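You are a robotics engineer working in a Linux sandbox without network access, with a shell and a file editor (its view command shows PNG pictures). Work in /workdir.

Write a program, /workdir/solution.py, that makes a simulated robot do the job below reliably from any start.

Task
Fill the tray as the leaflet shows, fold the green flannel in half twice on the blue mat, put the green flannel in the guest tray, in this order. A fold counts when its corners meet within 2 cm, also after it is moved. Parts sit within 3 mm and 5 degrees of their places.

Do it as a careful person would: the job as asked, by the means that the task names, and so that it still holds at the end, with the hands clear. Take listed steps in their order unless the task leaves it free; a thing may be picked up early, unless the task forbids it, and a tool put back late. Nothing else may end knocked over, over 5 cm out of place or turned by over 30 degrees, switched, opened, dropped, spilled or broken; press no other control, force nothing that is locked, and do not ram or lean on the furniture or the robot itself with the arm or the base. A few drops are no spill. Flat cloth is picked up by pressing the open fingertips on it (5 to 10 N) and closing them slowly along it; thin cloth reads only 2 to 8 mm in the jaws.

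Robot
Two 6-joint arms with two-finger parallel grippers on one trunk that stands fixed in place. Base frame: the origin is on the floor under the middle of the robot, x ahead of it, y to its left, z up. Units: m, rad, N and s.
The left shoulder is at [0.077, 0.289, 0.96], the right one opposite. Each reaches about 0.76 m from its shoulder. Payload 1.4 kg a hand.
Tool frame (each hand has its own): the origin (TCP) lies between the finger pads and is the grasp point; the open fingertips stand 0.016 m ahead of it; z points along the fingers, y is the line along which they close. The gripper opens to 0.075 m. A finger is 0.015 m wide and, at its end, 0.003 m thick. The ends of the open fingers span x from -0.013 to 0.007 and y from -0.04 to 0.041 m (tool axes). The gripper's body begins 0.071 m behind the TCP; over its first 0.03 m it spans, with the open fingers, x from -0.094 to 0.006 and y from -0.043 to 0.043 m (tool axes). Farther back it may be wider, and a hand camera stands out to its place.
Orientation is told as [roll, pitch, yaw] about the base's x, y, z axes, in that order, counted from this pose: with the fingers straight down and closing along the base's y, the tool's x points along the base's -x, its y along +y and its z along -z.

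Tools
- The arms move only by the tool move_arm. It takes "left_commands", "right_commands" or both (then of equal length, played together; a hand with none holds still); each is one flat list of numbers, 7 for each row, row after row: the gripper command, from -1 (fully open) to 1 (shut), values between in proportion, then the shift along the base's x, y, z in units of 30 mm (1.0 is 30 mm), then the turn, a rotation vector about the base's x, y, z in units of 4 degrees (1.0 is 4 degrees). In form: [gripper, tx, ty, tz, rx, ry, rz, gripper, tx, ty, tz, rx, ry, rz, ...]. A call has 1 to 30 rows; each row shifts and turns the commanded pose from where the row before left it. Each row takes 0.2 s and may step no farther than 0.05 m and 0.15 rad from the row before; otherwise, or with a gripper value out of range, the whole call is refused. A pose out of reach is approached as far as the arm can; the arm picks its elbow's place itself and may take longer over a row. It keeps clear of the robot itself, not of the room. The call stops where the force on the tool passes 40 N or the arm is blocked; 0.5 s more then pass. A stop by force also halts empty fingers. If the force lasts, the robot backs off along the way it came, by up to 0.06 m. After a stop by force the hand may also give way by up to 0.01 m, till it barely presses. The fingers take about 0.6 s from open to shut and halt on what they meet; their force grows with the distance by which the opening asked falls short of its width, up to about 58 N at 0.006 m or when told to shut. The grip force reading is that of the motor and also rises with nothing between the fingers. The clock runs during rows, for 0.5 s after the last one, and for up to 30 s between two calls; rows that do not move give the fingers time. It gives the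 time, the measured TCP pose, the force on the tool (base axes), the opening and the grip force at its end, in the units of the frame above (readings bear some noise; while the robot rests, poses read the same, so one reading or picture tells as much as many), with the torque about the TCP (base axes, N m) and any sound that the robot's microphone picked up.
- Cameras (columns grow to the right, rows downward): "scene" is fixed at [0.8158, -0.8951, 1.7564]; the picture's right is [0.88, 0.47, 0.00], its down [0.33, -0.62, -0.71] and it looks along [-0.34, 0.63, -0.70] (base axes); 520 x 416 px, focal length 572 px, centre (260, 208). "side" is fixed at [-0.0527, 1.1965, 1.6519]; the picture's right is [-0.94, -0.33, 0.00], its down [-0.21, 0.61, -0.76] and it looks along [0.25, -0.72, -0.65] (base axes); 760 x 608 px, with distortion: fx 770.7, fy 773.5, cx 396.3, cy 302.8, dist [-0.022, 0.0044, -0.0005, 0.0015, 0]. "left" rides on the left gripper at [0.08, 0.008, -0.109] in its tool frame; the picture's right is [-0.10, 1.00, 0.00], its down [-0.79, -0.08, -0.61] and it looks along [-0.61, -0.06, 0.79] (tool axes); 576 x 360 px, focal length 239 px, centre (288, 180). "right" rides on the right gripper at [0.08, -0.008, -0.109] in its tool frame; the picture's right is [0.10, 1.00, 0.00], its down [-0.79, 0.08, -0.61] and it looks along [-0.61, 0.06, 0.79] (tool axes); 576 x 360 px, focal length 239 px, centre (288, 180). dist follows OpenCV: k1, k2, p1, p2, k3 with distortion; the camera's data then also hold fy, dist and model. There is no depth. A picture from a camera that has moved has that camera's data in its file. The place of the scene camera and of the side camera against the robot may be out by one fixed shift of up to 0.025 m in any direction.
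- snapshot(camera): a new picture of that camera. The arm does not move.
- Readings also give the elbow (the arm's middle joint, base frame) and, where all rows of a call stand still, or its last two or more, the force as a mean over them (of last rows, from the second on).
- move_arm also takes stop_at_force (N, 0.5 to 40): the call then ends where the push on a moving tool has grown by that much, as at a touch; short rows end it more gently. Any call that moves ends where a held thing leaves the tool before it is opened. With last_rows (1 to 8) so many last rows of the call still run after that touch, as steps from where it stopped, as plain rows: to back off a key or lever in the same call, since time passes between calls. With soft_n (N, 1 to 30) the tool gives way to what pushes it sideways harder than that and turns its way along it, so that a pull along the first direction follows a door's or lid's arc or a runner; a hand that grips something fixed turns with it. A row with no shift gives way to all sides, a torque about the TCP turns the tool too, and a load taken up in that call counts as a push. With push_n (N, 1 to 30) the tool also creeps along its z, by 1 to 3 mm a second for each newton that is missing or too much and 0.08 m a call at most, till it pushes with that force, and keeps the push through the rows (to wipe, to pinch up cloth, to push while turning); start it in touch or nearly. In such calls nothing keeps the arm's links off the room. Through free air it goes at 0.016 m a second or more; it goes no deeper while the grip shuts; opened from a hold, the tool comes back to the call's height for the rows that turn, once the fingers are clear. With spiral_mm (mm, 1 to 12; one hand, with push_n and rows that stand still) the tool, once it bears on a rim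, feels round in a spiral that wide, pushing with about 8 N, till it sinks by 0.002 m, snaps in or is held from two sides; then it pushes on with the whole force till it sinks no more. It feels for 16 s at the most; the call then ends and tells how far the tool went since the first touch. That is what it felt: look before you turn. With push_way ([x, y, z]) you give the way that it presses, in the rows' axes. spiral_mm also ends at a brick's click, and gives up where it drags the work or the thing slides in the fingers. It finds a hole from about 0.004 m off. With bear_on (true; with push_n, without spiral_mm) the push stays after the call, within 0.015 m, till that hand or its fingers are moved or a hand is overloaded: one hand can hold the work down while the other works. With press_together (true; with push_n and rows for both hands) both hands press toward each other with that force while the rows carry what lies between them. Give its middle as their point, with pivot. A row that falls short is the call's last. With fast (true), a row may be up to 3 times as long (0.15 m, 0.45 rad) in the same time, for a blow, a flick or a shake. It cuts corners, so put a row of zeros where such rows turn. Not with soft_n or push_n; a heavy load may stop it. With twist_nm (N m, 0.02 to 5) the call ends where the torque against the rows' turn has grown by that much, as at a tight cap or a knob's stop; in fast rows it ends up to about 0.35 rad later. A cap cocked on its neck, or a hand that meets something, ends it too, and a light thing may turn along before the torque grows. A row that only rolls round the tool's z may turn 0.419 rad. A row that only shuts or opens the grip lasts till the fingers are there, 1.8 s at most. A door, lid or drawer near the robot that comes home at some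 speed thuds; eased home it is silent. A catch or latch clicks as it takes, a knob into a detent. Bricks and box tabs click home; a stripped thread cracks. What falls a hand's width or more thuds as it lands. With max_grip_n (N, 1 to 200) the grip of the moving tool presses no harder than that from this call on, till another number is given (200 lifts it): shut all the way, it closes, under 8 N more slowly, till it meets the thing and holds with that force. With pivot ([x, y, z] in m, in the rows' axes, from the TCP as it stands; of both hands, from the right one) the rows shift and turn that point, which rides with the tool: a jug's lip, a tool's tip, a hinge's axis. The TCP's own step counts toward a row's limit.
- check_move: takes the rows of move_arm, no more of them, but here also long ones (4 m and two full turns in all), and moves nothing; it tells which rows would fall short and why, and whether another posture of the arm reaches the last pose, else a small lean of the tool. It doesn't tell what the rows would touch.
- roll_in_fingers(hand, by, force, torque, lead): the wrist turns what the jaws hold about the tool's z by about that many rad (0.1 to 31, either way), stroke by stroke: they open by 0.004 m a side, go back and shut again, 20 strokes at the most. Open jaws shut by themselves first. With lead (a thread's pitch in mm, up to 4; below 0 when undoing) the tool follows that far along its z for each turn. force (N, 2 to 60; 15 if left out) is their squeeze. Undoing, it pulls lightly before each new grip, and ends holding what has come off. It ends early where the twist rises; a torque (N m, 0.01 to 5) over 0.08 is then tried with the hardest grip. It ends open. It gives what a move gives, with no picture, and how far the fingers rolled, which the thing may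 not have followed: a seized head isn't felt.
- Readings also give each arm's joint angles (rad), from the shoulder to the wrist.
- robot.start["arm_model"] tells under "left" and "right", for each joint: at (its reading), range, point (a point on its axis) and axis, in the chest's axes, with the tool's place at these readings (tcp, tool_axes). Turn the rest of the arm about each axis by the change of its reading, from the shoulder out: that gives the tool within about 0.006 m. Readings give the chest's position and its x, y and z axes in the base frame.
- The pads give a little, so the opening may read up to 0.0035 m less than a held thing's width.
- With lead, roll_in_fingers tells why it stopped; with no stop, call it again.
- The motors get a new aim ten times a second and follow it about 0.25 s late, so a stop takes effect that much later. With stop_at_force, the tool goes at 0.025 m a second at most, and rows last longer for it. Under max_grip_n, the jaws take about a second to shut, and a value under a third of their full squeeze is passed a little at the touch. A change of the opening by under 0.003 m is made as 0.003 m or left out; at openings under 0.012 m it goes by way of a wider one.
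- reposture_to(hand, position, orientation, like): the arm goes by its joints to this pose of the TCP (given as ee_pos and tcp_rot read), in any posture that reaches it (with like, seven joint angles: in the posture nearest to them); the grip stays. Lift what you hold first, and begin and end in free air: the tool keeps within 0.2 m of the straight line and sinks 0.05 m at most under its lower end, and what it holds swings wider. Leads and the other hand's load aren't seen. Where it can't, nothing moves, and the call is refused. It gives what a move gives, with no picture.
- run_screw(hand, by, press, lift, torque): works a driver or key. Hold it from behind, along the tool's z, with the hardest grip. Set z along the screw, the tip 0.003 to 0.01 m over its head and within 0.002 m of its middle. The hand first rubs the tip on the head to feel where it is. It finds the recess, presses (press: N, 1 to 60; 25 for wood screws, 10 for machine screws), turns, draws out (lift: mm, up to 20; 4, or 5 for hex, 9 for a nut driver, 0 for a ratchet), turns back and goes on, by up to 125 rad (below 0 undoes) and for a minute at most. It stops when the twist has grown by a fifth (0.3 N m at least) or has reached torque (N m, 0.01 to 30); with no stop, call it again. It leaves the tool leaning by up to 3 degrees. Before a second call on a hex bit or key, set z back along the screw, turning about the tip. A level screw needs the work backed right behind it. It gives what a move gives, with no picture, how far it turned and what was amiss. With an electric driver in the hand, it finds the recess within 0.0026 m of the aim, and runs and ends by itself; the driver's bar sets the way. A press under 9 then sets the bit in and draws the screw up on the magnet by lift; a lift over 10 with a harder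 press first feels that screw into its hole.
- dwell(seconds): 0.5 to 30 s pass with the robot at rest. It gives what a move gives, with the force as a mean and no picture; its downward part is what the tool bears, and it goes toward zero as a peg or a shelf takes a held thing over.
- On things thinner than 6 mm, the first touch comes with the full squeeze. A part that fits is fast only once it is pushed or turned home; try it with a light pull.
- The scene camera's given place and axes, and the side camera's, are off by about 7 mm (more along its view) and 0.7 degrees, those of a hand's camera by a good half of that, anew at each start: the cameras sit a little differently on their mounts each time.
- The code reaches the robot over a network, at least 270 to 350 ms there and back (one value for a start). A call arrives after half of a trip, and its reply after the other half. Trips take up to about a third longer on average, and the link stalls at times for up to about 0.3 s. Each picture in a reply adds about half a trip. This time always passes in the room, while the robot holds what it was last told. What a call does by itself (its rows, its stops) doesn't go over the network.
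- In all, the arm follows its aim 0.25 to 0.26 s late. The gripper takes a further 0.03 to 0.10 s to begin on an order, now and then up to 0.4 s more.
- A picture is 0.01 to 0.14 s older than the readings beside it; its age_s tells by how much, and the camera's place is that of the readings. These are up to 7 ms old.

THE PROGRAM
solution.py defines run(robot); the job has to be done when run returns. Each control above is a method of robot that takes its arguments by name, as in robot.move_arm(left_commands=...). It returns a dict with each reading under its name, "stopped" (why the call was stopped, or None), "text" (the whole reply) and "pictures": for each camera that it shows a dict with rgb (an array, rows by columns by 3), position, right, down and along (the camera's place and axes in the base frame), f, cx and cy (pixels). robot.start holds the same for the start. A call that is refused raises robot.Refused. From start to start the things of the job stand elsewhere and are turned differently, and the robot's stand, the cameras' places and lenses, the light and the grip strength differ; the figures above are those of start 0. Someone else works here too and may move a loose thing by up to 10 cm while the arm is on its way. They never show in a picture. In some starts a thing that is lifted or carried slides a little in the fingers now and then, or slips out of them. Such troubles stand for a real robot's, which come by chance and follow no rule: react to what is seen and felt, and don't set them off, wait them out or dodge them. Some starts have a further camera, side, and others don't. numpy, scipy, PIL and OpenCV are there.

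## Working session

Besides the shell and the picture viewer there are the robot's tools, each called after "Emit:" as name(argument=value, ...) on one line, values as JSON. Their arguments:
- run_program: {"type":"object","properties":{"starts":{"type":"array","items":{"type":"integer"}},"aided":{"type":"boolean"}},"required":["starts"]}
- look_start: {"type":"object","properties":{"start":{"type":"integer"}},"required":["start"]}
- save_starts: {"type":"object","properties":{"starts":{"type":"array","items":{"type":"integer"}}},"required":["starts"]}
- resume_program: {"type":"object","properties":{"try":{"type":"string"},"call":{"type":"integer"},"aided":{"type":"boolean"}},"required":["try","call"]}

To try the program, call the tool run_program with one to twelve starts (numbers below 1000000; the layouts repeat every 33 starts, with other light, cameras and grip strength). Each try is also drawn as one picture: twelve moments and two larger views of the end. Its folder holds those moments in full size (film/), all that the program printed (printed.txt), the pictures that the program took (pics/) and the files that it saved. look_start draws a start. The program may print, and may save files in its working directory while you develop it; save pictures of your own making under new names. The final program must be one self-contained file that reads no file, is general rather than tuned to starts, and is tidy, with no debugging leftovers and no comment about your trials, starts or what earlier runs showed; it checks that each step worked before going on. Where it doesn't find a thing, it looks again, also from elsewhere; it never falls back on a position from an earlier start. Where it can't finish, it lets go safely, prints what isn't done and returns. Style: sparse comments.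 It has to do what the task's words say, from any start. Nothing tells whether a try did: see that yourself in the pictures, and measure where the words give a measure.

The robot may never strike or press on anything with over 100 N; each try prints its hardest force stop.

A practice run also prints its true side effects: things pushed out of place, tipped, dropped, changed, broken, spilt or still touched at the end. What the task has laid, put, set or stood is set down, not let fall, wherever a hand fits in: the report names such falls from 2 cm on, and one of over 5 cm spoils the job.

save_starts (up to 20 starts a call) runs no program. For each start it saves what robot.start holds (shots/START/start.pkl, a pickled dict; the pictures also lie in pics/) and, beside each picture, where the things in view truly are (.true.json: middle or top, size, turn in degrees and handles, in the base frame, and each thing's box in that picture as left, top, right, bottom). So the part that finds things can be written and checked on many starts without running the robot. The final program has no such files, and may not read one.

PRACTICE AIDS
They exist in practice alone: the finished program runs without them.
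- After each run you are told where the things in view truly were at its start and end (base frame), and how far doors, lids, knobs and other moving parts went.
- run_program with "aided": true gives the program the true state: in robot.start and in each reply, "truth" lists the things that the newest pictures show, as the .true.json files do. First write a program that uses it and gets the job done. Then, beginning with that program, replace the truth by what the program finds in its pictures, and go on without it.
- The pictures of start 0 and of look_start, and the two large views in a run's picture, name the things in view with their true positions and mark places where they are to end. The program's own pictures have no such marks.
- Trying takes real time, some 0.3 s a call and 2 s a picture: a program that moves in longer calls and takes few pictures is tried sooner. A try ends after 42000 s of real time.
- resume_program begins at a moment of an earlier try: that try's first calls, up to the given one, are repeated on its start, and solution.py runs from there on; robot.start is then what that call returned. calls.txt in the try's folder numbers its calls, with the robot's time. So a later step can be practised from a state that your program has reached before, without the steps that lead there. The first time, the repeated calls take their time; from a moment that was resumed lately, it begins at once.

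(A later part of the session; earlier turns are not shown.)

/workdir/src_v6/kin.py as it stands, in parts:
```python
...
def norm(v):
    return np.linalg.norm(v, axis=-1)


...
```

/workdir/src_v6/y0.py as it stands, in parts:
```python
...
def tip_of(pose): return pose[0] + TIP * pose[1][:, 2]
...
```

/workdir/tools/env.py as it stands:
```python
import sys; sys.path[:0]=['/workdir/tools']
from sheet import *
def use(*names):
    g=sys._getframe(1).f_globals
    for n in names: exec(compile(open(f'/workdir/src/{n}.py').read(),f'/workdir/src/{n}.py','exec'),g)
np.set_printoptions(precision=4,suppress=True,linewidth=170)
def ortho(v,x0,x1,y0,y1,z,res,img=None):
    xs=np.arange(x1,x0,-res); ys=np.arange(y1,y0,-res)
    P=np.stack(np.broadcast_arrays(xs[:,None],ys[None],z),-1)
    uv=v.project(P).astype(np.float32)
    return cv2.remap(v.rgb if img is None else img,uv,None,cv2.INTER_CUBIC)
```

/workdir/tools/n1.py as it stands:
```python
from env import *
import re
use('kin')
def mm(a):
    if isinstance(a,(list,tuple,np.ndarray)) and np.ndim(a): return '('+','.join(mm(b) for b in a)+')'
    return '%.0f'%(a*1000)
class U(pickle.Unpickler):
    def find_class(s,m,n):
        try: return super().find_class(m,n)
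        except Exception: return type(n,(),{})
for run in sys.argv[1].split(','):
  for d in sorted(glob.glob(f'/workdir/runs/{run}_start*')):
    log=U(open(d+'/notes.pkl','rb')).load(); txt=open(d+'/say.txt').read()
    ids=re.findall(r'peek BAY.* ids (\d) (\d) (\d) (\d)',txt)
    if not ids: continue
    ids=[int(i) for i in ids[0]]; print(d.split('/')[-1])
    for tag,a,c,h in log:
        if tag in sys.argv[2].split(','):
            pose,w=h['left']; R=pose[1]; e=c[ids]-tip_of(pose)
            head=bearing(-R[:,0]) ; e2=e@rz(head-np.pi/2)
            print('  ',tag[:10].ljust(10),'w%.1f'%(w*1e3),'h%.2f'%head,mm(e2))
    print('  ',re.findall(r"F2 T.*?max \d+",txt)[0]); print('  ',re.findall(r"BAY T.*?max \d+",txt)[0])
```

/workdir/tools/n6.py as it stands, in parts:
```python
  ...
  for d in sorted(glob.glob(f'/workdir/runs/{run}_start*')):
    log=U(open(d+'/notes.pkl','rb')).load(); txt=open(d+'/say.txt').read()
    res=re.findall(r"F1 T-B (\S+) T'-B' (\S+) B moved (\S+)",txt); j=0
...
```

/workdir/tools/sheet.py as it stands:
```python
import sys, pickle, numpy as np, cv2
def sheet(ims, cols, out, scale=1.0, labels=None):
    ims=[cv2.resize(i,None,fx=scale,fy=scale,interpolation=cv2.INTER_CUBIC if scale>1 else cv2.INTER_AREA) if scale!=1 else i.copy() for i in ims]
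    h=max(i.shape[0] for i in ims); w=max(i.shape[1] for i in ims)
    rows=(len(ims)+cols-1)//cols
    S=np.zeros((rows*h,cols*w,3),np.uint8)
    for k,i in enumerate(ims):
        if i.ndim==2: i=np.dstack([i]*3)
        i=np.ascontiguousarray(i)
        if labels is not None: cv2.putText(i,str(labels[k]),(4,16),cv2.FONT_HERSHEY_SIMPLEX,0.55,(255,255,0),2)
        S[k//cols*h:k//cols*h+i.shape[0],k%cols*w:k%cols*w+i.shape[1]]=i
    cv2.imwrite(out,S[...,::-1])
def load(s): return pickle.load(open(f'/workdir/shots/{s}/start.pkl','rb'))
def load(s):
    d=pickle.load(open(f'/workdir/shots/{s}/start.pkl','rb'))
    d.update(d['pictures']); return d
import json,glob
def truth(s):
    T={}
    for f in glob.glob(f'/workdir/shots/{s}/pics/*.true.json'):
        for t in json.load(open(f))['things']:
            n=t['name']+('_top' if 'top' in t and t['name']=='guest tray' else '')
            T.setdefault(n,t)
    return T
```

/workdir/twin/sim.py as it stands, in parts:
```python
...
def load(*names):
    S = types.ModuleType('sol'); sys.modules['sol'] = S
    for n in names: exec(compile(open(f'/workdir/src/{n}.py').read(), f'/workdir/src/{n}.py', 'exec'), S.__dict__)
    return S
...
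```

```bash
cd /workdir; cat tools/cl.sh; ls runs | grep 048; for s in 68 71 74; do echo == $s; tools/cl.sh 048_start$s 150 | grep -v "peek\|over bay\|packet taken" | head -70; done
```

```text
#!/bin/bash
# cloth log, compact: cl.sh RUN_startN [width]
sed -n '/FILLED\|\] station/,$p' /workdir/runs/$1/say.txt | grep -vE 'stretched|peek|\] state' | sed -E 's/^\[([0-9]+) ([0-9]+)s\]/\1/; s/\| T \(.*\)\) open/o/; s/; the commanded.*//; s/stopped in //' | cut -c1-${2:-110}
048_start66
048_start68
048_start71
048_start73
048_start74
048_start77
048_start79
048_start81
048_start86
048_start93
048_start95
048_start97
== 68
483 FILLED []
484 station [0.295 0.15 ] [0.2267 0.0958]
492 SURVEY None 239 o 0.23
498 picked (55,169) False o 0.23 | l 3 (-1,5,-3) w5.0
502 kite 364 (-15,49) True True o 0.41 | l 3 (9,-2,-3) w4.5
509 corner taken o 0.39 | l 3 (9,-3,-3) w4.5 | r 1 (-6,14,14) w4.3
523 trailed False 572 o 0.48 | r 1 (-4,14,14) w3.2
529 picked (37,161) True o 0.47 | l 0 (-1,1,2) w3.5 | r 1 (-4,14,14) w3.2
542 trailed True 904 o 0.75 | r 1 (-5,15,14) w3.2
547 SURVEY [(-4,-2) (-1,313)] 904 o 0.75
554 STOP row 9 (left hand): the held thing left the tool
557 near taken o 0.77 | l 3 (3,9,-1) w4.0 | r 2 (3,-10,6) w5.7
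565 laid [(362,144) (324,448)] o 0.49 | l 3 (-1,9,0) w4.0 | r 2 (-3,-10,5) w5.7
568 down [(-0,1,24) (0,1,20)] ((-2,-1,-1),(-7,-2,-7)) o 0.5 | l 3 (-2,9,-1) w4.0 | r 2 (-2,-12,3) w5.7
578 strip ((64,-15),(221,5),(181,326),(21,299)) o 0.5
584 end taken o 0.48 | l 0 (-55,25,-7) w8.5
588 still corner (359,138) (0,4) o 0.37 | l 0 (-56,17,15) w7.5
590 down2 (-2,3,34) 0 o 0.25 | l 0 (-57,17,17) w7.0
596 STATE F2 ((-7,2),(-9,22),(-15,15)) z(7,9,24,15) max 24 quad ((-52,-129),(110,-109),(94,47),(-62,36)) tray (0,-0)-90.0
623 STATE HOP m>b 38 ((0,2),(22,5),(16,9)) z(11,17,30,21) max 23 quad ((-91,76),(-72,-80),(90,-68),(72,88)) tray (0,-0)-90.0
631 TROUBLE Trouble('the left hand cannot pinch the flannel where it lies') [move_packet take hover] o 0.26
638 SURVEY None 282 o 0.26
644 picked top (-28,-129) True o 0.25 | l 0 (7,14,-2) w8.3
648 kite 294 (54,81) True True o 0.37 | l 0 (19,-7,-6) w7.5
657 picked (54,81) True o 0.38 | l 1 (61,-42,-10) w5.0
661 kite 286 (32,114) True True o 0.34 | l 1 (56,-75,-9) w5.0
670 picked (32,114) True o 0.36 | l 0 (7,-2,-6) w4.3
674 kite 339 (30,46) False True o 0.42 | l 0 (6,-5,-6) w4.3
681 corner taken o 0.4 | l 0 (6,-4,-5) w4.3 | r 2 (15,-27,6) w4.5
695 trailed False 337 o 0.32 | r 2 (-6,-28,2) w4.3
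708 SURVEY None 393 o 0.38
712 STOP row 8 (left hand): the held thing left the tool
715 picked (196,-24) True o 0.37 | l 2 (1,0,-2) w4.5
720 kite 347 (63,7) False True o 0.43 | l 2 (1,-1,-2) w4.5
727 corner taken o 0.4 | l 2 (0,-0,-2) w4.5 | r 0 (7,-11,-1) w6.0
741 trailed False 533 o 0.43 | r 0 (-1,-9,-0) w5.0
747 picked (52,134) True o 0.42 | l 1 (0,-24,6) w7.7 | r 0 (-2,-9,-0) w5.0
760 trailed True 887 o 0.73 | r 0 (-2,-9,-0) w5.0
765 SURVEY [(2,20) (22,332)] 887 o 0.73
772 STOP row 9 (right hand): the held thing left the tool
775 near taken o 0.83 | l 2 (2,4,12) w5.0 | r 3 (1,-12,7) w6.5
783 laid [(352,148) (335,457)] o 0.47 | l 2 (-1,3,13) w4.7 | r 3 (-4,-11,6) w4.3
786 down [(0,0,22) (-0,-1,20)] ((-2,-2,-3),(-5,-2,-5)) o 0.47 | l 2 (-8,3,10) w4.5 | r 3 (-5,-10,5) w4.3
796 strip ((53,-16),(199,-3),(183,321),(40,310)) o 0.47
802 end taken o 0.44 | l 2 (-66,11,4) w4.3
806 still corner (351,146) (3,11) o 0.35 | l 1 (-66,15,13) w4.3
808 down2 (-2,1,33) 0 o 0.24 | l 1 (-61,-1,31) w4.3
814 STATE F2 ((9,-6),(6,40),(6,42)) z(3,6,66,55) max 48 quad ((-53,-127),(88,-115),(87,42),(-59,54)) tray (0,-0)-90.0
830 SURVEY None 248 o 0.24
836 picked top (48,-8) True o 0.24 | l 2 (-4,1,34) w7.3
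840 kite 176 (90,214) False False o 0.27 | l 2 (-4,2,33) w7.3
849 picked (90,214) False o 0.31 | l 0 (-64,6,-9) w6.5
855 kite 267 (128,64) True True o 0.34 | l 0 (-60,20,-15) w6.5
864 picked (128,64) True o 0.34 | l 3 (9,14,3) w7.3
868 kite 282 (57,93) True True o 0.4 | l 2 (-52,14,-3) w7.0
877 picked (57,93) True o 0.4 | l 0 (40,-40,-10) w5.7
883 kite 272 (16,153) False True o 0.4 | l 0 (18,-47,1) w5.3
890 STOP row 7 (left hand): the held thing left the tool
893 picked (16,153) False o 0.41 | l 1 (9,-9,15) w7.0
898 kite 314 (130,6) True True o 0.38 | l 1 (11,-9,15) w6.7
905 corner taken o 0.36 | l 1 (10,-8,15) w6.7 | r 3 (-9,1,16) w4.7
919 trailed False 552 o 0.41 | r 3 (-6,-3,17) w4.7
924 TROUBLE Trouble('the flannel is not in the fingers') [fold_twice lay_out spread pick take] o 0.41 | r 3 (-7,-3,17) w4.7
931 cpu 84.70565805999999
== 71
683 FILLED []
684 station [0.3467 0.2093] [0.3267 0.1973]
690 SURVEY None 272 o 0.26
696 picked (78,275) False o 0.25 | l 3 (-3,0,-1) w6.9
700 kite 350 (37,16) True True o 0.43 | l 3 (2,0,-1) w6.7
707 corner taken o 0.4 | l 3 (2,1,-1) w6.7 | r 1 (-17,-11,-2) w6.4
721 trailed False 514 o 0.43 | r 1 (-1,-21,-4) w6.2
727 picked (56,191) True o 0.43 | l 2 (-4,2,0) w3.2 | r 1 (-1,-21,-4) w6.2
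740 trailed True 702 o 0.58 | r 1 (-2,-21,-4) w6.0
745 SURVEY [(129,-49) (3,235)] 702 o 0.58
751 picked (129,-49) True o 0.61 | l 0 (-2,-16,-9) w6.4
760 SURVEY None 631 o 0.6
764 STOP row 9 (left hand): the held thing left the tool
767 picked (-20,21) True o 0.59 | l 0 (-0,-4,5) w3.2
774 kite 339 (13,45) False True o 0.44 | l 0 (1,-5,4) w3.2
781 corner taken o 0.4 | l 0 (2,-4,4) w3.2 | r 2 (-10,-40,-2) w6.2
795 trailed False 624 o 0.52 | r 2 (-47,-64,1) w4.6
801 picked (26,166) True o 0.54 | l 3 (-5,2,5) w6.4 | r 1 (42,2,-68) w4.6
814 trailed False 547 o 0.45 | r 2 (-57,-40,-14) w4.6
820 picked (24,252) True o 0.43 | l 0 (-2,3,-0) w5.3 | r 2 (-57,-45,-13) w4.6
833 trailed False 381 o 0.29 | r 2 (-58,-45,-13) w4.6
846 SURVEY None 342 o 0.33
852 picked (114,-12) True o 0.32 | l 2 (-1,-1,-1) w5.1
858 kite 408 (-71,33) False False o 0.38 | l 2 (1,-4,-1) w4.8
863 kite 386 (24,5) False True o 0.47 | l 2 (1,-3,-1) w4.8
870 corner taken o 0.45 | l 2 (1,-2,-0) w4.8 | r 0 (1,-13,-3) w6.7
884 trailed False 573 o 0.47 | r 0 (-4,-11,-5) w6.4
890 picked (20,189) True o 0.49 | l 3 (-4,-1,8) w3.5 | r 0 (-4,-11,-5) w6.4
903 trailed True 884 o 0.73 | r 0 (-4,-11,-5) w6.2
908 TROUBLE Trouble('the flannel does not come to lie open') [fold_twice lay_out] o 0.73
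915 SURVEY [(27,-26) (-20,284)] 845 o 0.8
922 STOP row 9 (right hand): the held thing left the tool
925 near taken o 0.74 | l 2 (-3,13,1) w3.9 | r 1 (-3,-7,5) w6.0
933 laid [(376,211) (379,524)] o 0.53 | l 2 (-4,14,2) w3.9 | r 1 (-6,-7,3) w5.5
936 down [(1,2,22) (-1,-1,20)] ((-3,2,1),(-7,-3,-8)) o 0.49 | l 2 (-5,13,0) w3.9 | r 1 (-6,-6,3) w5.5
946 strip ((24,-9),(175,-8),(184,318),(23,316)) o 0.5
952 end taken o 0.45 | l 3 (-39,30,1) w6.2
956 still corner (370,212) (-1,11) o 0.37 | l 3 (-17,41,-14) w4.4
958 down2 (-3,1,30) 0 o 0.26 | l 3 (-27,28,35) w4.4
964 STATE F2 ((5,-2),(-2,41),(0,25)) z(3,8,44,36) max 44 quad ((-80,-116),(74,-118),(82,51),(-79,65)) tray (-2,0)-90.0
975 cpu 85.33083651400001
== 74
464 FILLED []
465 station [0.324  0.2317] [0.276  0.1917]
471 SURVEY None 264 o 0.24
475 STOP row 9 (left hand): the held thing left the tool
478 picked (56,224) True o 0.25 | l 3 (-44,18,-6) w2.2
483 kite 375 (-8,20) True True o 0.49 | l 3 (70,-48,-11) w1.9
490 corner taken o 0.47 | l 3 (79,-24,-7) w1.9 | r 1 (3,-20,-2) w4.1
504 trailed False 622 o 0.49 | r 1 (-7,-17,-4) w4.1
510 picked (27,150) True o 0.48 | l 0 (-3,-2,10) w3.8 | r 1 (-6,-17,-4) w4.1
523 trailed False 700 o 0.59 | r 1 (-8,-15,-3) w4.1
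529 picked (38,314) True o 0.57 | l 3 (-2,-0,0) w3.5 | r 1 (-8,-16,-3) w4.1
542 trailed False 370 o 0.29 | r 1 (-8,-17,-2) w3.8
548 picked (284,257) True o 0.28 | l 3 (3,14,33) w3.8 | r 1 (-7,-17,-1) w3.8
561 trailed False 372 o 0.29 | r 1 (-8,-16,-1) w3.8
565 STOP row 7 (left hand): the held thing left the tool
568 picked (70,196) True o 0.28 | l 2 (15,19,-13) w5.1 | r 1 (-7,-17,-2) w3.8
581 trailed False 466 o 0.39 | r 1 (-7,-16,-2) w3.8
593 SURVEY None 497 o 0.46
599 picked (240,-19) False o 0.46 | l 1 (-7,-19,21) w3.5
603 kite 384 (37,-24) True True o 0.44 | l 1 (-39,-9,3) w2.7
610 corner taken o 0.42 | l 1 (-38,-7,3) w2.7 | r 3 (-1,-5,-2) w3.8
624 trailed False 515 o 0.44 | r 3 (-3,-2,-3) w3.8
630 picked (9,158) True o 0.43 | l 2 (-4,-3,2) w4.3 | r 3 (-2,-3,-3) w3.8
643 trailed True 893 o 0.74 | r 3 (-4,-2,-2) w3.8
648 SURVEY [(7,-8) (-19,305)] 893 o 0.74
655 STOP row 9 (right hand): the held thing left the tool
658 near taken o 0.75 | l 1 (-3,6,3) w4.1 | r 0 (-2,-14,5) w5.9
666 laid [(342,227) (330,535)] o 0.51 | l 1 (-5,7,3) w4.1 | r 0 (-6,-12,3) w4.1
669 down [(2,1,27) (0,2,20)] ((-2,-4,-8),(-6,-3,-5)) o 0.49 | l 1 (-7,5,2) w4.1 | r 0 (-6,-12,5) w4.1
679 strip ((14,-15),(170,-3),(159,318),(-0,304)) o 0.51
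685 end taken o 0.48 | l 2 (-53,29,-8) w6.5
689 still corner (339,224) (1,7) o 0.37 | l 2 (-61,14,12) w6.2
691 down2 (-2,1,33) 0 o 0.26 | l 2 (-55,2,29) w6.2
697 STATE F2 ((7,2),(-5,18),(-9,17)) z(3,9,36,28) max 22 quad ((-89,-124),(65,-118),(63,43),(-97,40)) tray (0,0)-90.0
723 STATE HOP m>m 38 ((-10,3),(-22,30),(-23,24)) z(3,5,21,9) max 37 quad ((-90,-90),(85,-79),(76,86),(-80,73)) tray (0,0)-90.0
737 SURVEY None 274 o 0.26
743 picked top (26,34) False o 0.26 | l 2 (-24,-6,-6) w6.5
747 kite 242 (104,102) False False o 0.4 | l 2 (-22,-2,-4) w6.2
756 picked (104,102) False o 0.42 | l 3 (-87,79,-9) w7.8
760 kite 278 (66,82) True False o 0.36 | l 0 (-102,34,-19) w7.3
769 picked (66,82) True o 0.35 | l 2 (-1,-21,-2) w5.1
773 kite 389 (38,-35) True True o 0.5 | l 2 (-16,12,-3) w5.1
780 corner taken o 0.45 | l 2 (-17,13,-2) w5.1 | r 0 (2,-23,-2) w4.1
794 trailed False 544 o 0.44 | r 0 (-4,-18,-8) w4.1
800 picked (31,207) True o 0.48 | l 1 (-5,-2,0) w3.8 | r 0 (-4,-18,-9) w4.1
813 trailed True 907 o 0.76 | r 0 (-5,-18,-9) w4.1
818 SURVEY [(-16,5) (-12,318)] 907 o 0.76
825 STOP row 9 (left hand): the held thing left the tool
828 near taken o 0.72 | l 2 (-4,9,-1) w3.8 | r 3 (-4,-14,4) w5.9
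836 laid [(322,237) (333,549)] o 0.5 | l 2 (-6,11,-1) w3.8 | r 3 (-6,-13,2) w5.9
839 down [(-1,2,18) (-1,-4,19)] ((-2,2,-1),(-8,-6,-7)) o 0.49 | l 2 (-6,9,-0) w3.8 | r 3 (-7,-12,5) w5.7
849 strip ((-10,-8),(146,-6),(161,317),(-2,317)) o 0.5
855 end taken o 0.47 | l 1 (-36,32,-7) w6.5
859 still corner (315,234) (1,10) o 0.37 | l 1 (-32,37,1) w4.3
861 down2 (-2,1,31) 0 o 0.27 | l 2 (-22,6,-18) w4.3
867 STATE F2 ((8,-6),(11,34),(45,46)) z(3,11,60,14) max 64 quad ((-112,-119),(44,-120),(51,46),(-106,60)) tray (0,0)-90.0
883 SURVEY None 277 o 0.27
889 picked top (8,-4) False o 0.26 | l 2 (-9,-11,-4) w4.6
893 kite 291 (24,100) False False o 0.29 | l 2 (-36,7,34) w4.3
900 STOP row 8 (left hand): the held thing left the tool
903 picked (24,100) False o 0.29 | l 3 (2,-2,-0) w4.9
908 kite 300 (37,73) True False o 0.37 | l 0 (-0,-2,5) w4.9
917 picked (37,73) True o 0.37 | l 1 (92,49,-11) w7.8
921 kite 288 (48,83) True False o 0.39 | l 1 (-60,-37,-21) w7.3
928 STOP row 9 (left hand): the held thing left the tool
931 picked (48,83) True o 0.41 | l 3 (-6,4,18) w5.1
936 kite 364 (11,10) False True o 0.41 | l 3 (1,-8,19) w4.9
943 corner taken o 0.38 | l 3 (3,-6,19) w4.9 | r 1 (0,-25,-2) w6.5
957 trailed False 517 o 0.42 | r 1 (-11,-16,-9) w6.5
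963 picked (52,194) True o 0.42 | l 2 (-4,-0,-1) w4.3 | r 1 (-10,-16,-9) w6.5
```

```bash
cd /workdir; for d in runs/047_start*; do echo == $d; grep -E "end taken|still corner|STATE F2|STATE F1|\] F1|\] F2|\] strip|tune|TUNE" $d/say.txt | sed -E 's/^\[([0-9]+) ([0-9]+)s\]/\1/; s/\| T \(.*\)\) open/o/' | cut -c1-150 | head -14; done | head -130
```

```text
== runs/047_start1
280 F1 T-B (12,0,8) T'-B' (6,-4,7) B moved ((-3,-1),(-1,1)) quad ((-2,-5),(157,4),(144,325),(-16,315))
286 end taken o 0.47 | l 3 (-42,31,14) w7.7
290 still corner (367,155) (1,11) o 0.36 | l 3 (-46,15,24) w7.0
298 F2 0.15 0.06 ((-1,4),(-1,10),(8,-9)) z(3,9,27,19) max 21 quad ((-2,-11),(155,4),(148,162),(-10,159))
== runs/047_start12
257 F1 T-B (21,-5,5) T'-B' (44,-10,5) B moved ((1,1),(2,2)) quad ((-5,-9),(154,-11),(169,309),(9,316))
462 F1 T-B (0,6,5) T'-B' (-9,-1,8) B moved ((-2,-3),(2,-1)) quad ((-2,-3),(142,7),(127,332),(-31,320))
468 end taken o 0.43 | l 0 (-42,35,-12) w7.6
472 still corner (349,149) (-2,3) o 0.34 | l 0 (-56,18,-3) w7.2
480 F2 0.15 0.072 ((-8,9),(-4,10),(-21,-5)) z(7,5,40,28) max 23 quad ((-21,-11),(140,-12),(132,157),(-16,155))
== runs/047_start13
404 F1 T-B (16,0,3) T'-B' (2,-3,7) B moved ((-2,0),(0,0)) quad ((-4,-6),(155,3),(137,324),(-23,316))
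410 end taken o 0.48 | l 1 (-53,30,-2) w7.8
414 still corner (370,155) (-1,4) o 0.38 | l 1 (-60,22,8) w7.1
422 F2 0.25 0.06 ((13,0),(-3,16),(2,-1)) z(4,9,40,35) max 23 quad ((-4,-5),(156,3),(146,162),(-15,161))
== runs/047_start14
253 F1 T-B (17,-5,5) T'-B' (-1,-7,6) B moved ((-1,-0),(-1,2)) quad ((-4,-9),(154,-12),(176,312),(16,312))
259 end taken o 0.46 | l 1 (-35,44,-11) w6.9
263 still corner (320,220) (4,14) o 0.36 | l 1 (-48,36,7) w6.7
271 F2 0.15 0.06 ((15,-4),(-2,6),(-1,2)) z(3,9,45,39) max 20 quad ((-3,-2),(151,-17),(166,145),(6,158))
== runs/047_start16
192 F1 T-B (29,1,6) T'-B' (0,-1,8) B moved ((-3,0),(1,1)) quad ((-3,-2),(157,-10),(169,315),(10,317))
354 F1 T-B (18,-2,8) T'-B' (-4,-5,5) B moved ((-1,-2),(-3,1)) quad ((-3,-4),(156,-7),(165,316),(5,315))
360 end taken o 0.49 | l 3 (-42,37,-11) w8.3
364 still corner (320,162) (1,3) o 0.39 | l 3 (-13,39,-12) w8.0
372 F2 0.25 0.06 ((10,-3),(-1,12),(0,3)) z(3,11,26,14) max 19 quad ((-4,-2),(153,-6),(159,154),(-1,161))
== runs/047_start17
254 F1 T-B (21,5,6) T'-B' (11,-1,4) B moved ((-2,-1),(1,2)) quad ((-4,1),(161,-0),(156,324),(-7,320))
260 end taken o 0.49 | l 0 (-29,33,13) w7.5
264 still corner (309,245) (-1,3) o 0.39 | l 3 (-15,44,-2) w7.1
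272 F2 0.15 0.06 ((12,5),(-6,8),(3,-3)) z(3,9,17,14) max 18 quad ((-7,-7),(156,-9),(160,154),(-7,159))
== runs/047_start19
192 F1 T-B (14,6,7) T'-B' (3,2,12) B moved ((-3,-3),(-6,1)) quad ((1,3),(159,-7),(173,313),(16,325))
198 end taken o 0.47 | l 3 (-47,37,11) w7.6
202 still corner (315,182) (-2,7) o 0.37 | l 3 (-54,20,25) w7.0
210 F2 0.15 0.06 ((15,7),(-2,11),(-1,-12)) z(3,9,38,23) max 25 quad ((-1,-15),(154,-11),(164,144),(7,161))
== runs/047_start27
255 F1 T-B (29,-15,9) T'-B' (-3,-19,6) B moved ((-2,-2),(5,-1)) quad ((-6,-8),(157,-8),(164,314),(13,317))
355 F1 T-B (13,1,7) T'-B' (5,-3,6) B moved ((-3,1),(-5,3)) quad ((1,-0),(162,2),(149,326),(-8,316))
361 end taken o 0.48 | l 3 (-51,29,6) w8.6
365 still corner (307,264) (1,-2) o 0.38 | l 3 (-46,27,19) w7.9
373 F2 0.25 0.06 ((7,2),(-10,14),(-4,0)) z(3,9,22,16) max 21 quad ((-11,-2),(153,4),(152,162),(-7,162))
== runs/047_start3
211 F1 T-B (10,2,5) T'-B' (4,-1,6) B moved ((-1,-0),(4,1)) quad ((-3,-3),(157,-2),(150,321),(-12,318))
217 end taken o 0.48 | l 3 (-40,35,9) w7.6
221 still corner (318,217) (-2,8) o 0.37 | l 3 (-45,17,25) w7.2
229 F2 0.15 0.06 ((4,6),(-2,11),(5,-13)) z(4,11,43,30) max 25 quad ((-3,-19),(153,-3),(151,156),(-11,157))
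482 F1 T-B (14,0,8) T'-B' (-4,0,4) B moved ((-3,-2),(1,2)) quad ((-1,-3),(158,-3),(161,321),(0,314))
488 end taken o 0.45 | l 1 (-42,40,10) w8.5
492 still corner (330,214) (1,8) o 0.35 | l 1 (-55,18,21) w7.9
500 F2 0.15 0.072 ((13,0),(-2,0),(-1,-15)) z(3,9,26,13) max 21 quad ((-3,-17),(153,-23),(155,143),(-3,152))
== runs/047_start31
198 F1 T-B (4,3,19) T'-B' (-1,-21,10) B moved ((-2,-1),(1,0)) quad ((-2,-11),(152,-2),(159,317),(0,316))
204 end taken o 0.47 | l 0 (-47,6,33) w5.8
208 still corner (325,254) (4,8) o 0.38 | l 0 (-38,-39,-5) w5.8
216 F2 0.25 0.06 ((9,10),(44,33),(75,51)) z(3,33,22,13) max 91 quad ((1,-1),(147,-5),(156,155),(-4,167))
482 F1 T-B (6,1,12) T'-B' (5,0,11) B moved ((-4,-0),(-2,1)) quad ((-1,-1),(159,2),(149,326),(-9,317))
488 end taken o 0.48 | l 3 (-44,22,30) w6.5
492 still corner (332,251) (-1,0) o 0.39 | l 3 (-20,-51,2) w6.5
500 F2 0.25 0.06 ((4,1),(4,19),(16,2)) z(3,10,22,16) max 21 quad ((-1,0),(155,3),(150,165),(-7,166))
== runs/047_start4
272 F1 T-B (21,-1,5) T'-B' (-11,-4,2) B moved ((-7,2),(5,-0)) quad ((-2,-6),(156,-19),(184,304),(24,310))
278 end taken o 0.46 | l 3 (-26,42,-7) w7.6
282 still corner (309,173) (1,5) o 0.37 | l 3 (-41,34,9) w7.6
290 F2 0.15 0.06 ((19,0),(8,9),(-2,5)) z(3,8,42,33) max 22 quad ((-8,-3),(151,-18),(168,141),(14,155))
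483 F1 T-B (15,-7,6) T'-B' (16,-6,-1) B moved ((-1,2),(11,1)) quad ((-9,-12),(152,-11),(166,311),(9,313))
489 end taken o 0.46 | l 0 (-29,36,7) w9.0
493 still corner (307,158) (4,13) o 0.37 | l 0 (-41,23,18) w8.6
501 F2 0.15 0.072 ((13,-6),(1,-8),(3,-19)) z(3,9,21,16) max 19 quad ((-8,-21),(150,-29),(160,136),(-2,150))
== runs/047_start7
```

```bash
cd /workdir; diff src_v6/cloth.py src/cloth.py | head -150 | cut -c1-190; sed -n 1,80p src/z10.py | cut -c1-220
```

```text
10a11,21
> # The packet, trailed by a point off its middle, lands turned by this much.
> SKEW = -0.14
> 
> 
> def off_the_plate(pose):
>     """The pose, tipped about its fingertips till its camera keeps clear of the robot's base plate."""
>     for tilt in np.arange(0, 0.31, 0.02):
>         tipped = tip_pose(tip_of(pose), ry(tilt) @ pose[1])
>         if robot_distance(carry(tipped, [0.085, 0, -0.117])) > 0.047:
>             break
>     return tipped
46c57
<         pose = arm.leaning(tip_pose(tip, rz(heading) @ rx(-roll) @ DOWN), heading, most, 0.06, LEAST_LEAN[arm.hand])
---
>         pose = arm.leaning(off_the_plate(tip_pose(tip, rz(heading) @ rx(-roll) @ DOWN)), heading, most, 0.06, LEAST_LEAN[arm.hand])
50c61
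<         return pose if self.rig.clearance(arm, [arm.joints_for(pose)], width, floor=0, alone=alone) > 0.003 else None
---
>         return pose if self.rig.clearance(arm, [arm.joints_for(shifted(pose, 0.006 * UP))], width, floor=0, alone=alone) > 0.003 else None
63c74
<             pose = arm.leaning(tip_pose(tip, tool_rot(heading - back, 0)), toward, least=LEAST_LEAN[arm.hand])
---
>             pose = arm.leaning(off_the_plate(tip_pose(tip, tool_rot(heading - back, 0))), toward, least=LEAST_LEAN[arm.hand])
204c215
<             self.take(left, inner, force=5.0, shift=TUNE['ease'] * UP)
---
>             self.take(left, inner, force=5.0, shift=0.012 * UP)
273c284
<         start, headings = TUNE['start'], {self.left: ACROSS + TUNE['tl'], self.right: ACROSS + TUNE['tr']}
---
>         start, headings = -0.075, {self.left: ACROSS + 0.2, self.right: ACROSS - 0.4}
377c388,389
<         for _ in range(4):
---
>         nearest, skewed = max(self.mat_corner[0] + 0.005, 0.302), 0
>         while True:
381,387c393,401
<             if below is not None and abs(below[0, 0] - below[1, 0]) < 0.04:
<                 short = max(self.mat_corner[0] + 0.005, 0.302) - below[0, 0]
<                 if short < 0:
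<                     break
<                 origin = origin + (short + 0.012) * AHEAD
<         else:
<             raise Trouble('the lower half does not lie flat')
---
>             if below is None or abs(below[0, 0] - below[1, 0]) > 0.04:
>                 skewed += 1
>             elif below[0, 0] < nearest:
>                 origin = origin + (nearest - below[0, 0] + 0.012) * AHEAD
>                 skewed += 0.4
>             else:
>                 break
>             if skewed >= 2:
>                 raise Trouble('the lower half does not lie flat')
390,391c404,405
<         spots = below + np.outer([TUNE['xr'], TUNE['xl']], ahead) + np.outer([0.013 + TUNE['yr'], -0.013 + TUNE['yl']], along)
< 
---
>         deeper = 0.4 * np.clip(below[:, 0] - origin[0] - 0.012, -0.02, 0.025)
>         spots = below + np.outer([0.025, 0.033] + deeper, ahead) + np.outer([0.0, -0.014], along)
395c409
<             self.glide({arm: [self.rolled(arm, at(spot + more * ahead, TABLE + z) - sag, bearing(along), TUNE['roll']) for more, z in path]
---
>             self.glide({arm: [self.rolled(arm, at(spot + more * ahead, TABLE + z) - sag, bearing(along), 0.55) for more, z in path]
400c414
<         glide((0, TUNE['z']))
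---
>         glide((0, 0.02))
404,405c418,419
<         self.jaws(arms, TUNE['open'], 4)
<         glide((-0.035, TUNE['z'] + 0.008), (-0.04, TUNE['z'] + 0.026))
---
>         self.jaws(arms, 0.022, 4)
>         glide((-0.035, 0.028), (-0.04, 0.046))
415,416c429,430
<         spot = quad[3] + 0.07 * unit(quad[2] - quad[3]) + (TUNE['w2'] / 2 - 0.01) * along
<         self.take(left, self.pinch_pose(left, spot, heading, roll=TUNE['roll2']), TUNE['w2'], shift=at((TUNE['w2'] / 2 - 0.004) * along, 0))
---
>         spot = quad[3] + 0.07 * unit(quad[2] - quad[3]) + 0.02 * along
>         self.take(left, self.pinch_pose(left, spot, heading, roll=0.25), 0.06, shift=at(0.026 * along, 0))
428c442
<         end = corner + 0.065 * left_of(along) - TUNE['y2'] * along
---
>         end = corner + 0.065 * left_of(along) - 0.045 * along
451,452c465,506
<     def stow(self, quad):
<         """Lift the folded flannel by its near edge and trail it into the tray's bay, from right to left."""
---
>     def lay_out(self, afresh):
>         """The two near corners of the flannel once it lies open; with afresh, it is spread even if it seems to."""
>         outline = self.survey(0.005 + 0.005 * self.folds, more=True)
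>         for _ in range(4):
>             ends = None if afresh or self.folds else outline.near_edge()
>             note('SURVEY', self, ends and [c.tip - self.station for c in ends], outline.area / SHEET ** 2)
>             if ends and self.corner_pinch(self.right, ends[0]):
>                 return ends
>             if ends:
>                 self.hand_over(ends[0])
>             else:
>                 outline, afresh = self.spread(outline), False
>             if ends or not outline.near_edge():
>                 outline = self.survey(more=True)
>         raise Trouble('the flannel does not come to lie open')
> 
>     def fold_twice(self, afresh):
>         self.fold_once(self.lay_out(afresh))
>         self.rig.park(self.right)
>         quad = self.survey(0.008).quad()
>         note('strip', self, quad - self.station)
>         if np.abs(norm(np.roll(quad, -1, 0) - quad) - SHEET * np.array([0.5, 1, 0.5, 1])).max() > 0.035:
>             raise Trouble('the first fold is askew')
>         self.fold_again(quad)
>         return self.find_packet(quad[0] + 0.08)
> 
>     # ---- moving the folded flannel
> 
>     def in_bay(self, xy):
>         return self.floor(xy) > TABLE
> 
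>     def find_packet(self, centre):
>         """Its corners, counterclockwise from the one where the flannel's four corners lie."""
>         outline = self.survey(self.floor(centre) - TABLE + 0.014, (centre[1] - self.station[1] - 0.05,))
>         quad = np.roll(outline.quad(), self.in_bay(centre), 0)
>         self.loose = quad[0]
>         if np.abs(norm(np.roll(quad, -1, 0) - quad) - SHEET / 2 - 0.005).max() > 0.04:
>             raise Trouble('the flannel is not folded square')
>         return quad
> 
>     def move_packet(self, quad, to_bay):
>         """Lift the packet by the edge beside its loose corners, and trail it onto the mat or into the bay."""
453a508,511
>         if to_bay:
>             centre, yaw = carry(flat_pose(tray), at(BAY + [0.0, 0.002], 0))[:2], tray[2] - ACROSS - SKEW
>         else:
>             centre, yaw = np.maximum(self.station + [0.1, 0.12], [0.4, 0]), -SKEW
455,456c513,514
<         spot = quad[0] + TUNE['d3'] * unit(quad[3] - quad[0]) + 0.026 * ahead
<         self.take(left, self.pinch_pose(left, spot, bearing(left_of(ahead)), 0.011, roll=0.2), JAW, force=8.0, shift=at(0.03 * ahead, 0))
---
>         spot, heading = quad[0] + 0.045 * unit(quad[3] - quad[0]) + 0.026 * ahead, bearing(left_of(ahead))
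>         self.take(left, self.pinch_pose(left, spot, heading, 0.011, roll=0.2, width=JAW), JAW, force=8.0, shift=at(0.03 * ahead, 0))
458,461c516,523
<         self.carry({left: [at(spot + x * ahead, TABLE + z) for x, z in ((0.03, 0.045), (0.06, 0.12), (0.08, 0.18))]}, pace=0.02)
<         path = ((-0.088, 0.175), (-0.088, 0.135), (-0.045, 0.115), (0.005, 0.065), (0.02, 0.04), (0.024, 0.022))
<         points = carry(flat_pose(tray), [(BAY[0] + TUNE['d3'] - 0.072, y - 0.006, BAY_FLOOR + z) for y, z in path])
<         self.carry({left: points[:1]}, {left: tray[2]}, pace=0.025, rest=2)
---
>         lift = [at(spot + x * ahead, self.floor(spot) + z) for x, z in ((0.03, 0.045), (0.06, 0.12), (0.08, 0.19))]
>         path = ((0.094, 0.19), (0.094, 0.135), (0.051, 0.115), (0.001, 0.065), (-0.014, 0.04), (-0.024, TUNE["z"]))

TUNE = dict(xr=0.033, xl=0.039, yr=-0.008, yl=0.003, y2=0.036, d3=0.045, roll=0.55, z=0.02, open=0.022,
            start=-0.075, tr=-0.4, tl=0.2, ease=0.012, w2=0.06, roll2=0.15)
RNG = np.random.default_rng(1)
def rel(rig, ids):
    c = corners(rig)[ids]
    return mm(c[1:, :2] - c[0, :2]) + ' z' + mm(c[:, 2] - TABLE) + ' max ' + mm(norm(c[:, None, :2] - c[:, :2]).max())
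def worst(rig):
    c = corners(rig)[:, :2]; return norm(c[:, None] - c).max()
def peeks(f, arm, spot, heading, tag, ids, ways):
    target = at(spot, f.floor(spot + 0.02 * towards(heading)) + 0.012); ns = []
    for off, tilt in ways:
        v = f.peek([arm], target, heading + off, tilt); ns.append(v and v.n)
    say('peek', tag, *ns, 'ids', *ids)
class Lab(Flannel):
    tests = {0.26: 1, 0.285: 1}
    def bottoms(self):
        self.rig.picture('scene')
        if not flannel(): return None
        c = corners(self.rig); R, L = tip_of(self.right.pose), tip_of(self.left.pose); r, l = norm(c - R).argmin(), norm(c - L).argmin()
        if (r - l) % 2 == 0 or max(norm(c[r] - R), norm(c[l] - L)) > 0.04: return None
        return c[(2 * r - l) % 4] - at(R, TABLE), c[(2 * l - r) % 4] - at(L, TABLE), L - R
    def lay(self, span, hang, origin=None):
        Flannel.lay(self, span, hang, origin)
        b = self.bottoms()
        def tell(b): say('LAY', mm(hang), TUNE['start'], TUNE['tr'], TUNE['tl'], mm(b[0] + [.19, 0, 0]), mm(b[1] + [.19, 0, 0]), mm(norm(b[1] + b[2] - b[0])))
        if b is None: return
        tell(b)
        if not self.tests[hang]: return
        self.tests[hang] -= 1; keep = dict(TUNE)
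        good = abs(norm(b[1] + b[2] - b[0]) - SHEET) < 0.008
        try:
            for start, tr, tl in ((-0.025, 0, 0), (-0.065, 0, 0), (-0.025, -0.4, 0.2), (-0.075, -0.8, 0.0), (-0.04, 0.35, -0.2), (-0.075, -0.4, 0.2)):
                TUNE.update(start=start, tr=tr, tl=tl)
                Flannel.lay(self, span, hang, origin); b = self.bottoms()
                if b is None: break
                tell(b)
        finally: TUNE.update(keep)
    def edge_pinch(self, spot, out, top, roll, width):
        for sign in sorted((1, -1), key=lambda s: abs(wrap(bearing(-s * left_of(out)) - 0.7))):
            heading = bearing(-sign * left_of(out))
            pose = self.pinch_pose(self.left, spot, heading, top, roll=sign * roll, width=width)
            if pose: return pose, heading, sign
        raise Trouble('no edge pinch')
    def hop(self, quad, style, release, width):
        left = self.left
        ahead = unit(quad[1] - quad[0] + quad[2] - quad[3]); along = left_of(ahead); more = 0.0
        out, rim = dict(near=(-ahead, quad[0] + 0.045 * along), close=(-ahead, quad[0] + 0.028 * along), far=(ahead, (quad[1] + quad[2]) / 2), spine=(along, (quad[2] + quad[3]) / 2),
                        apex=(unit(ahead + along), quad[2] - 0.004 * (ahead + along)))[style]
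        if style == 'apex': more = 0.05
        spot = rim - (width / 2 - 0.0115) * out
        pose, heading, sign = self.edge_pinch(spot, out, 0.011, 0.2, width)
        shift = width / 2 - 0.0075
        self.take(left, pose, width, force=8.0, shift=at(-shift * out, 0))
        note('packet taken', self)
        w = left.opening
        self.carry({left: [at(spot - x * out, TABLE + z) for x, z in ((shift, 0.045), (0.06 + more / 2, 0.12), (0.08 + more / 2, 0.18 + more))]}, pace=0.02)
        centre = np.maximum(self.station + [0.1, 0.1], [0.4, 0])
        turn_by = -bearing(ahead); R = rz(turn_by)[:2, :2]; out2 = R @ out
        origin = centre + ((rim - quad.mean(0)) @ left_of(out)) * left_of(out2)
        path = ((-0.094 - more / 2, 0.175 + more), (-0.094 - more / 2, 0.135 + more), (-0.051 - more / 2, 0.115 + more), (-0.001 + more / 3, 0.065), (0.014 + more / 2, 0.04))
        points = [at(origin + a * out2, TABLE + z) for a, z in path]
        self.carry({left: points[:1]}, {left: heading + turn_by}, pace=0.025, rest=2)
        note('over bay', self)
        self.carry({left: points[1:]}, pace=0.015)
        end = origin + (0.018 + more / 2) * out2
        if release == 'rolled':
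            def glide(*path): self.glide({left: [self.rolled(left, at(end + a * out2, TABLE + z), heading + turn_by, 0.55 * sign) for a, z in path]}, 0.012)
            glide((0.004, 0.03)); self.jaws([left], left.opening + 0.02, 4); glide((0.039, 0.038), (0.046, 0.056))
            self.move({left: [at(tip_of(left.aimed()), TABLE + 0.1)]})
        else:
            self.carry({left: [at(end + 0.006 * out2 * (release == 'high'), TABLE + (0.022 if release == 'plain' else 0.042))]}, pace=0.015)
            self.let_go(left, width=0.06)
        return w, centre
    def relay(self, quad, B):
        left = self.left
        ahead = unit(quad[1] - quad[0] + quad[2] - quad[3]); along = left_of(ahead); heading = bearing(ahead)
        spot = quad[0] + 0.06 * ahead + 0.022 * along
        self.take(left, self.pinch_pose(left, spot, heading, 0.02), 0.06, force=4.0, shift=at(0.026 * along, 0))
        note('top half taken', self); w = left.opening
```

```bash
cd /workdir/tools; cat n6.py; cat > n9.py <<'E'
import pickle, sys, glob, numpy as np
from env import *; use('kin')
def mm(a): return '(' + ','.join('%3.0f' % (x * 1000) for x in a) + ')'
for run in sys.argv[1:]:
  for d in sorted(glob.glob(f'../runs/{run}_start*')):
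    try: log = pickle.load(open(d + '/notes.pkl', 'rb'))
    except Exception as e: continue
    for i, (tag, a, c, arms) in enumerate(log):
        if tag != 'down': continue
        T, T2 = (np.linalg.norm(c - tip_of(arms[h][0]), axis=1).argmin() for h in ('right', 'left'))
        ids = [(2 * T - T2) % 4, T, (2 * T2 - T) % 4, T2]
        out = d[-11:].replace('start', '') + ' held r%s l%s' % (mm((c[T] - tip_of(arms['right'][0]))), mm(c[T2] - tip_of(arms['left'][0])))
        f1 = None
        for tag2, a2, c2, arms2 in log[i + 1:i + 8]:
            if tag2 == 'down': break
            k = c2[ids]
            if tag2 in ('strip', 'end taken') and not f1:
                f1 = 1; out += ' F1 %s %s' % (mm(k[1] - k[0]), mm(k[3] - k[2]) if tag2 == 'strip' else '')
            if tag2 in ('end taken', 'still corner'): out += ' w%.1f' % (arms2['left'][1] * 1000)
            if tag2 == 'state' and a2[0] == 'F2':
                out += ' F2 T%s T\'%s B\'%s' % (mm((k[1] - k[0])[:2]), mm(k[3] - k[0]), mm(k[2] - k[0])); break
        print(out)
E
python n9.py 048
```

```text
exec(open('n1.py').read().split('for run in')[0])
rows=[]
for run in sys.argv[1].split(','):
  for d in sorted(glob.glob(f'/workdir/runs/{run}_start*')):
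    log=U(open(d+'/notes.pkl','rb')).load(); txt=open(d+'/say.txt').read()
    res=re.findall(r"F1 T-B (\S+) T'-B' (\S+) B moved (\S+)",txt); j=0
    for k,(tag,a,c,h) in enumerate(log):
        if tag=='near taken': c0,h0=c,h
        if tag=='laid': c1,h1,a1=c,h,a
        if tag=='down' and j<len(res):
            R,L=tip_of(h['right'][0]),tip_of(h['left'][0]); r,l=norm(c-R).argmin(),norm(c-L).argmin()
            br,bl=(2*r-l)%4,(2*l-r)%4
            R1,L1=tip_of(h1['right'][0]),tip_of(h1['left'][0])
            tb,tb2=np.array(eval(res[j][0])),np.array(eval(res[j][1]))
            print(d.split('/')[-1][1:].replace('_start',':').ljust(6),'R w%.1f'%(h['right'][1]*1e3),mm(c[r]-R).ljust(13),'land',mm(a1[0][0]-R1[:2]+[.1,0]).ljust(10),'tip-B',mm(R-c[br]).ljust(12),'=>',res[j][0].ljust(11),'| L w%.1f'%(h['left'][1]*1e3),mm(c[l]-L).ljust(13),mm(a1[0][1]-L1[:2]+[.1,0]).ljust(9),mm(L-c[bl]).ljust(12),'=>',res[j][1].ljust(11),'err',mm(c1[[br,bl],:2]-np.array(a1[0]))); j+=1
048_66 held r( -3,-12,  6) l( -3,  8,  1) F1 ( 15, -6,  5) (-21,-18,  0) w6.0 w5.6 F2 T( 17, -6) T'(-33, 30, 10) B'(-12, 37, 23)
048_68 held r( -2,-12,  3) l( -2,  9, -1) F1 ( -5, -1,  3) ( -8, -7,  6) w8.5 w7.5 F2 T( -7,  2) T'(-15, 15,  8) B'( -9, 22, 17)
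048_68 held r( -5,-10,  5) l( -8,  3, 10) F1 (  7, -8,  5) ( -1,-20, 11) w4.3 w4.3 F2 T(  9, -6) T'(  6, 42, 52) B'(  6, 40, 63)
048_71 held r( -6, -6,  3) l( -5, 13,  0) F1 (  5, -3,  5) ( -7, -9,  5) w6.2 w4.4 F2 T(  5, -2) T'(  0, 25, 33) B'( -2, 41, 41)
048_74 held r( -6,-12,  5) l( -7,  5,  2) F1 ( 11, -2,  6) ( -8,-11,  4) w6.5 w6.2 F2 T(  7,  2) T'( -9, 17, 25) B'( -5, 18, 33)
048_74 held r( -7,-12,  5) l( -6,  9, -0) F1 ( 14, -9,  5) (-12,-15,  1) w6.5 w4.3 F2 T(  8, -6) T'( 45, 46, 11) B'( 11, 34, 57)
048_79 held r( -1,-10, -1) l(  8,  9, -4) F1 (  5, -5,  7) ( -6, -8,  4) w8.1 w7.7 F2 T(  1, -3) T'( 16,  5, 18) B'( 15,  9, 23)
048_79 held r( -4,-11,  2) l(  0,  8, -2) F1 (  4, -6,  4) (-25,-10,  0) w5.5 w4.7 F2 T(-10, -1) T'( 56, 61, 10) B'( 27, 25, 45)
048_81 held r( -3,-18,  4) l( -5, 16,  1) F1 (  7, -1,  5) (-11, -7, 13) w8.5 w7.6 F2 T(  2,  1) T'(-15, 18, 27) B'(  7, 18, 39)
048_86 held r(-12,-18,  7) l(-13,  9,  9) F1 ( 12, -5,  6) ( -4,-17, 16) w7.2 w6.1 F2 T( 10, -3) T'(-12, 19, 26) B'( -6, 29, 39)
048_86 held r( -3,-20,  2) l( -9,  7, -1) F1 (  4, -4, 17) ( -5,-17,  3) w6.5 w5.8 F2 T(  1, -1) T'( 27, 44, 17) B'(  7, 31, 43)
048_95 held r( -2, -9,  0) l( -3, 12, -2) F1 ( 11,  4,  7) ( -4, -2,  5) w8.1 w7.7 F2 T( 11,  4) T'( -7, 13,  6) B'( -6, 27, 28)
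048_97 held r( -9,-16,  7) l( -6,  3,  3) F1 (  5,-10,  7) (  9,-16,  4) w4.7 w4.3 F2 T(  2, -8) T'(-14, 38, 23) B'( -9, 32, 26)
048_97 held r(-12,  4, 16) l( -4,  9, -1) F1 ( -3, -5,  8) ( -8, -9,  2) w4.3 w4.0 F2 T( -3, -5) T'( -7, 20, 20) B'( -1, 30, 28)
```

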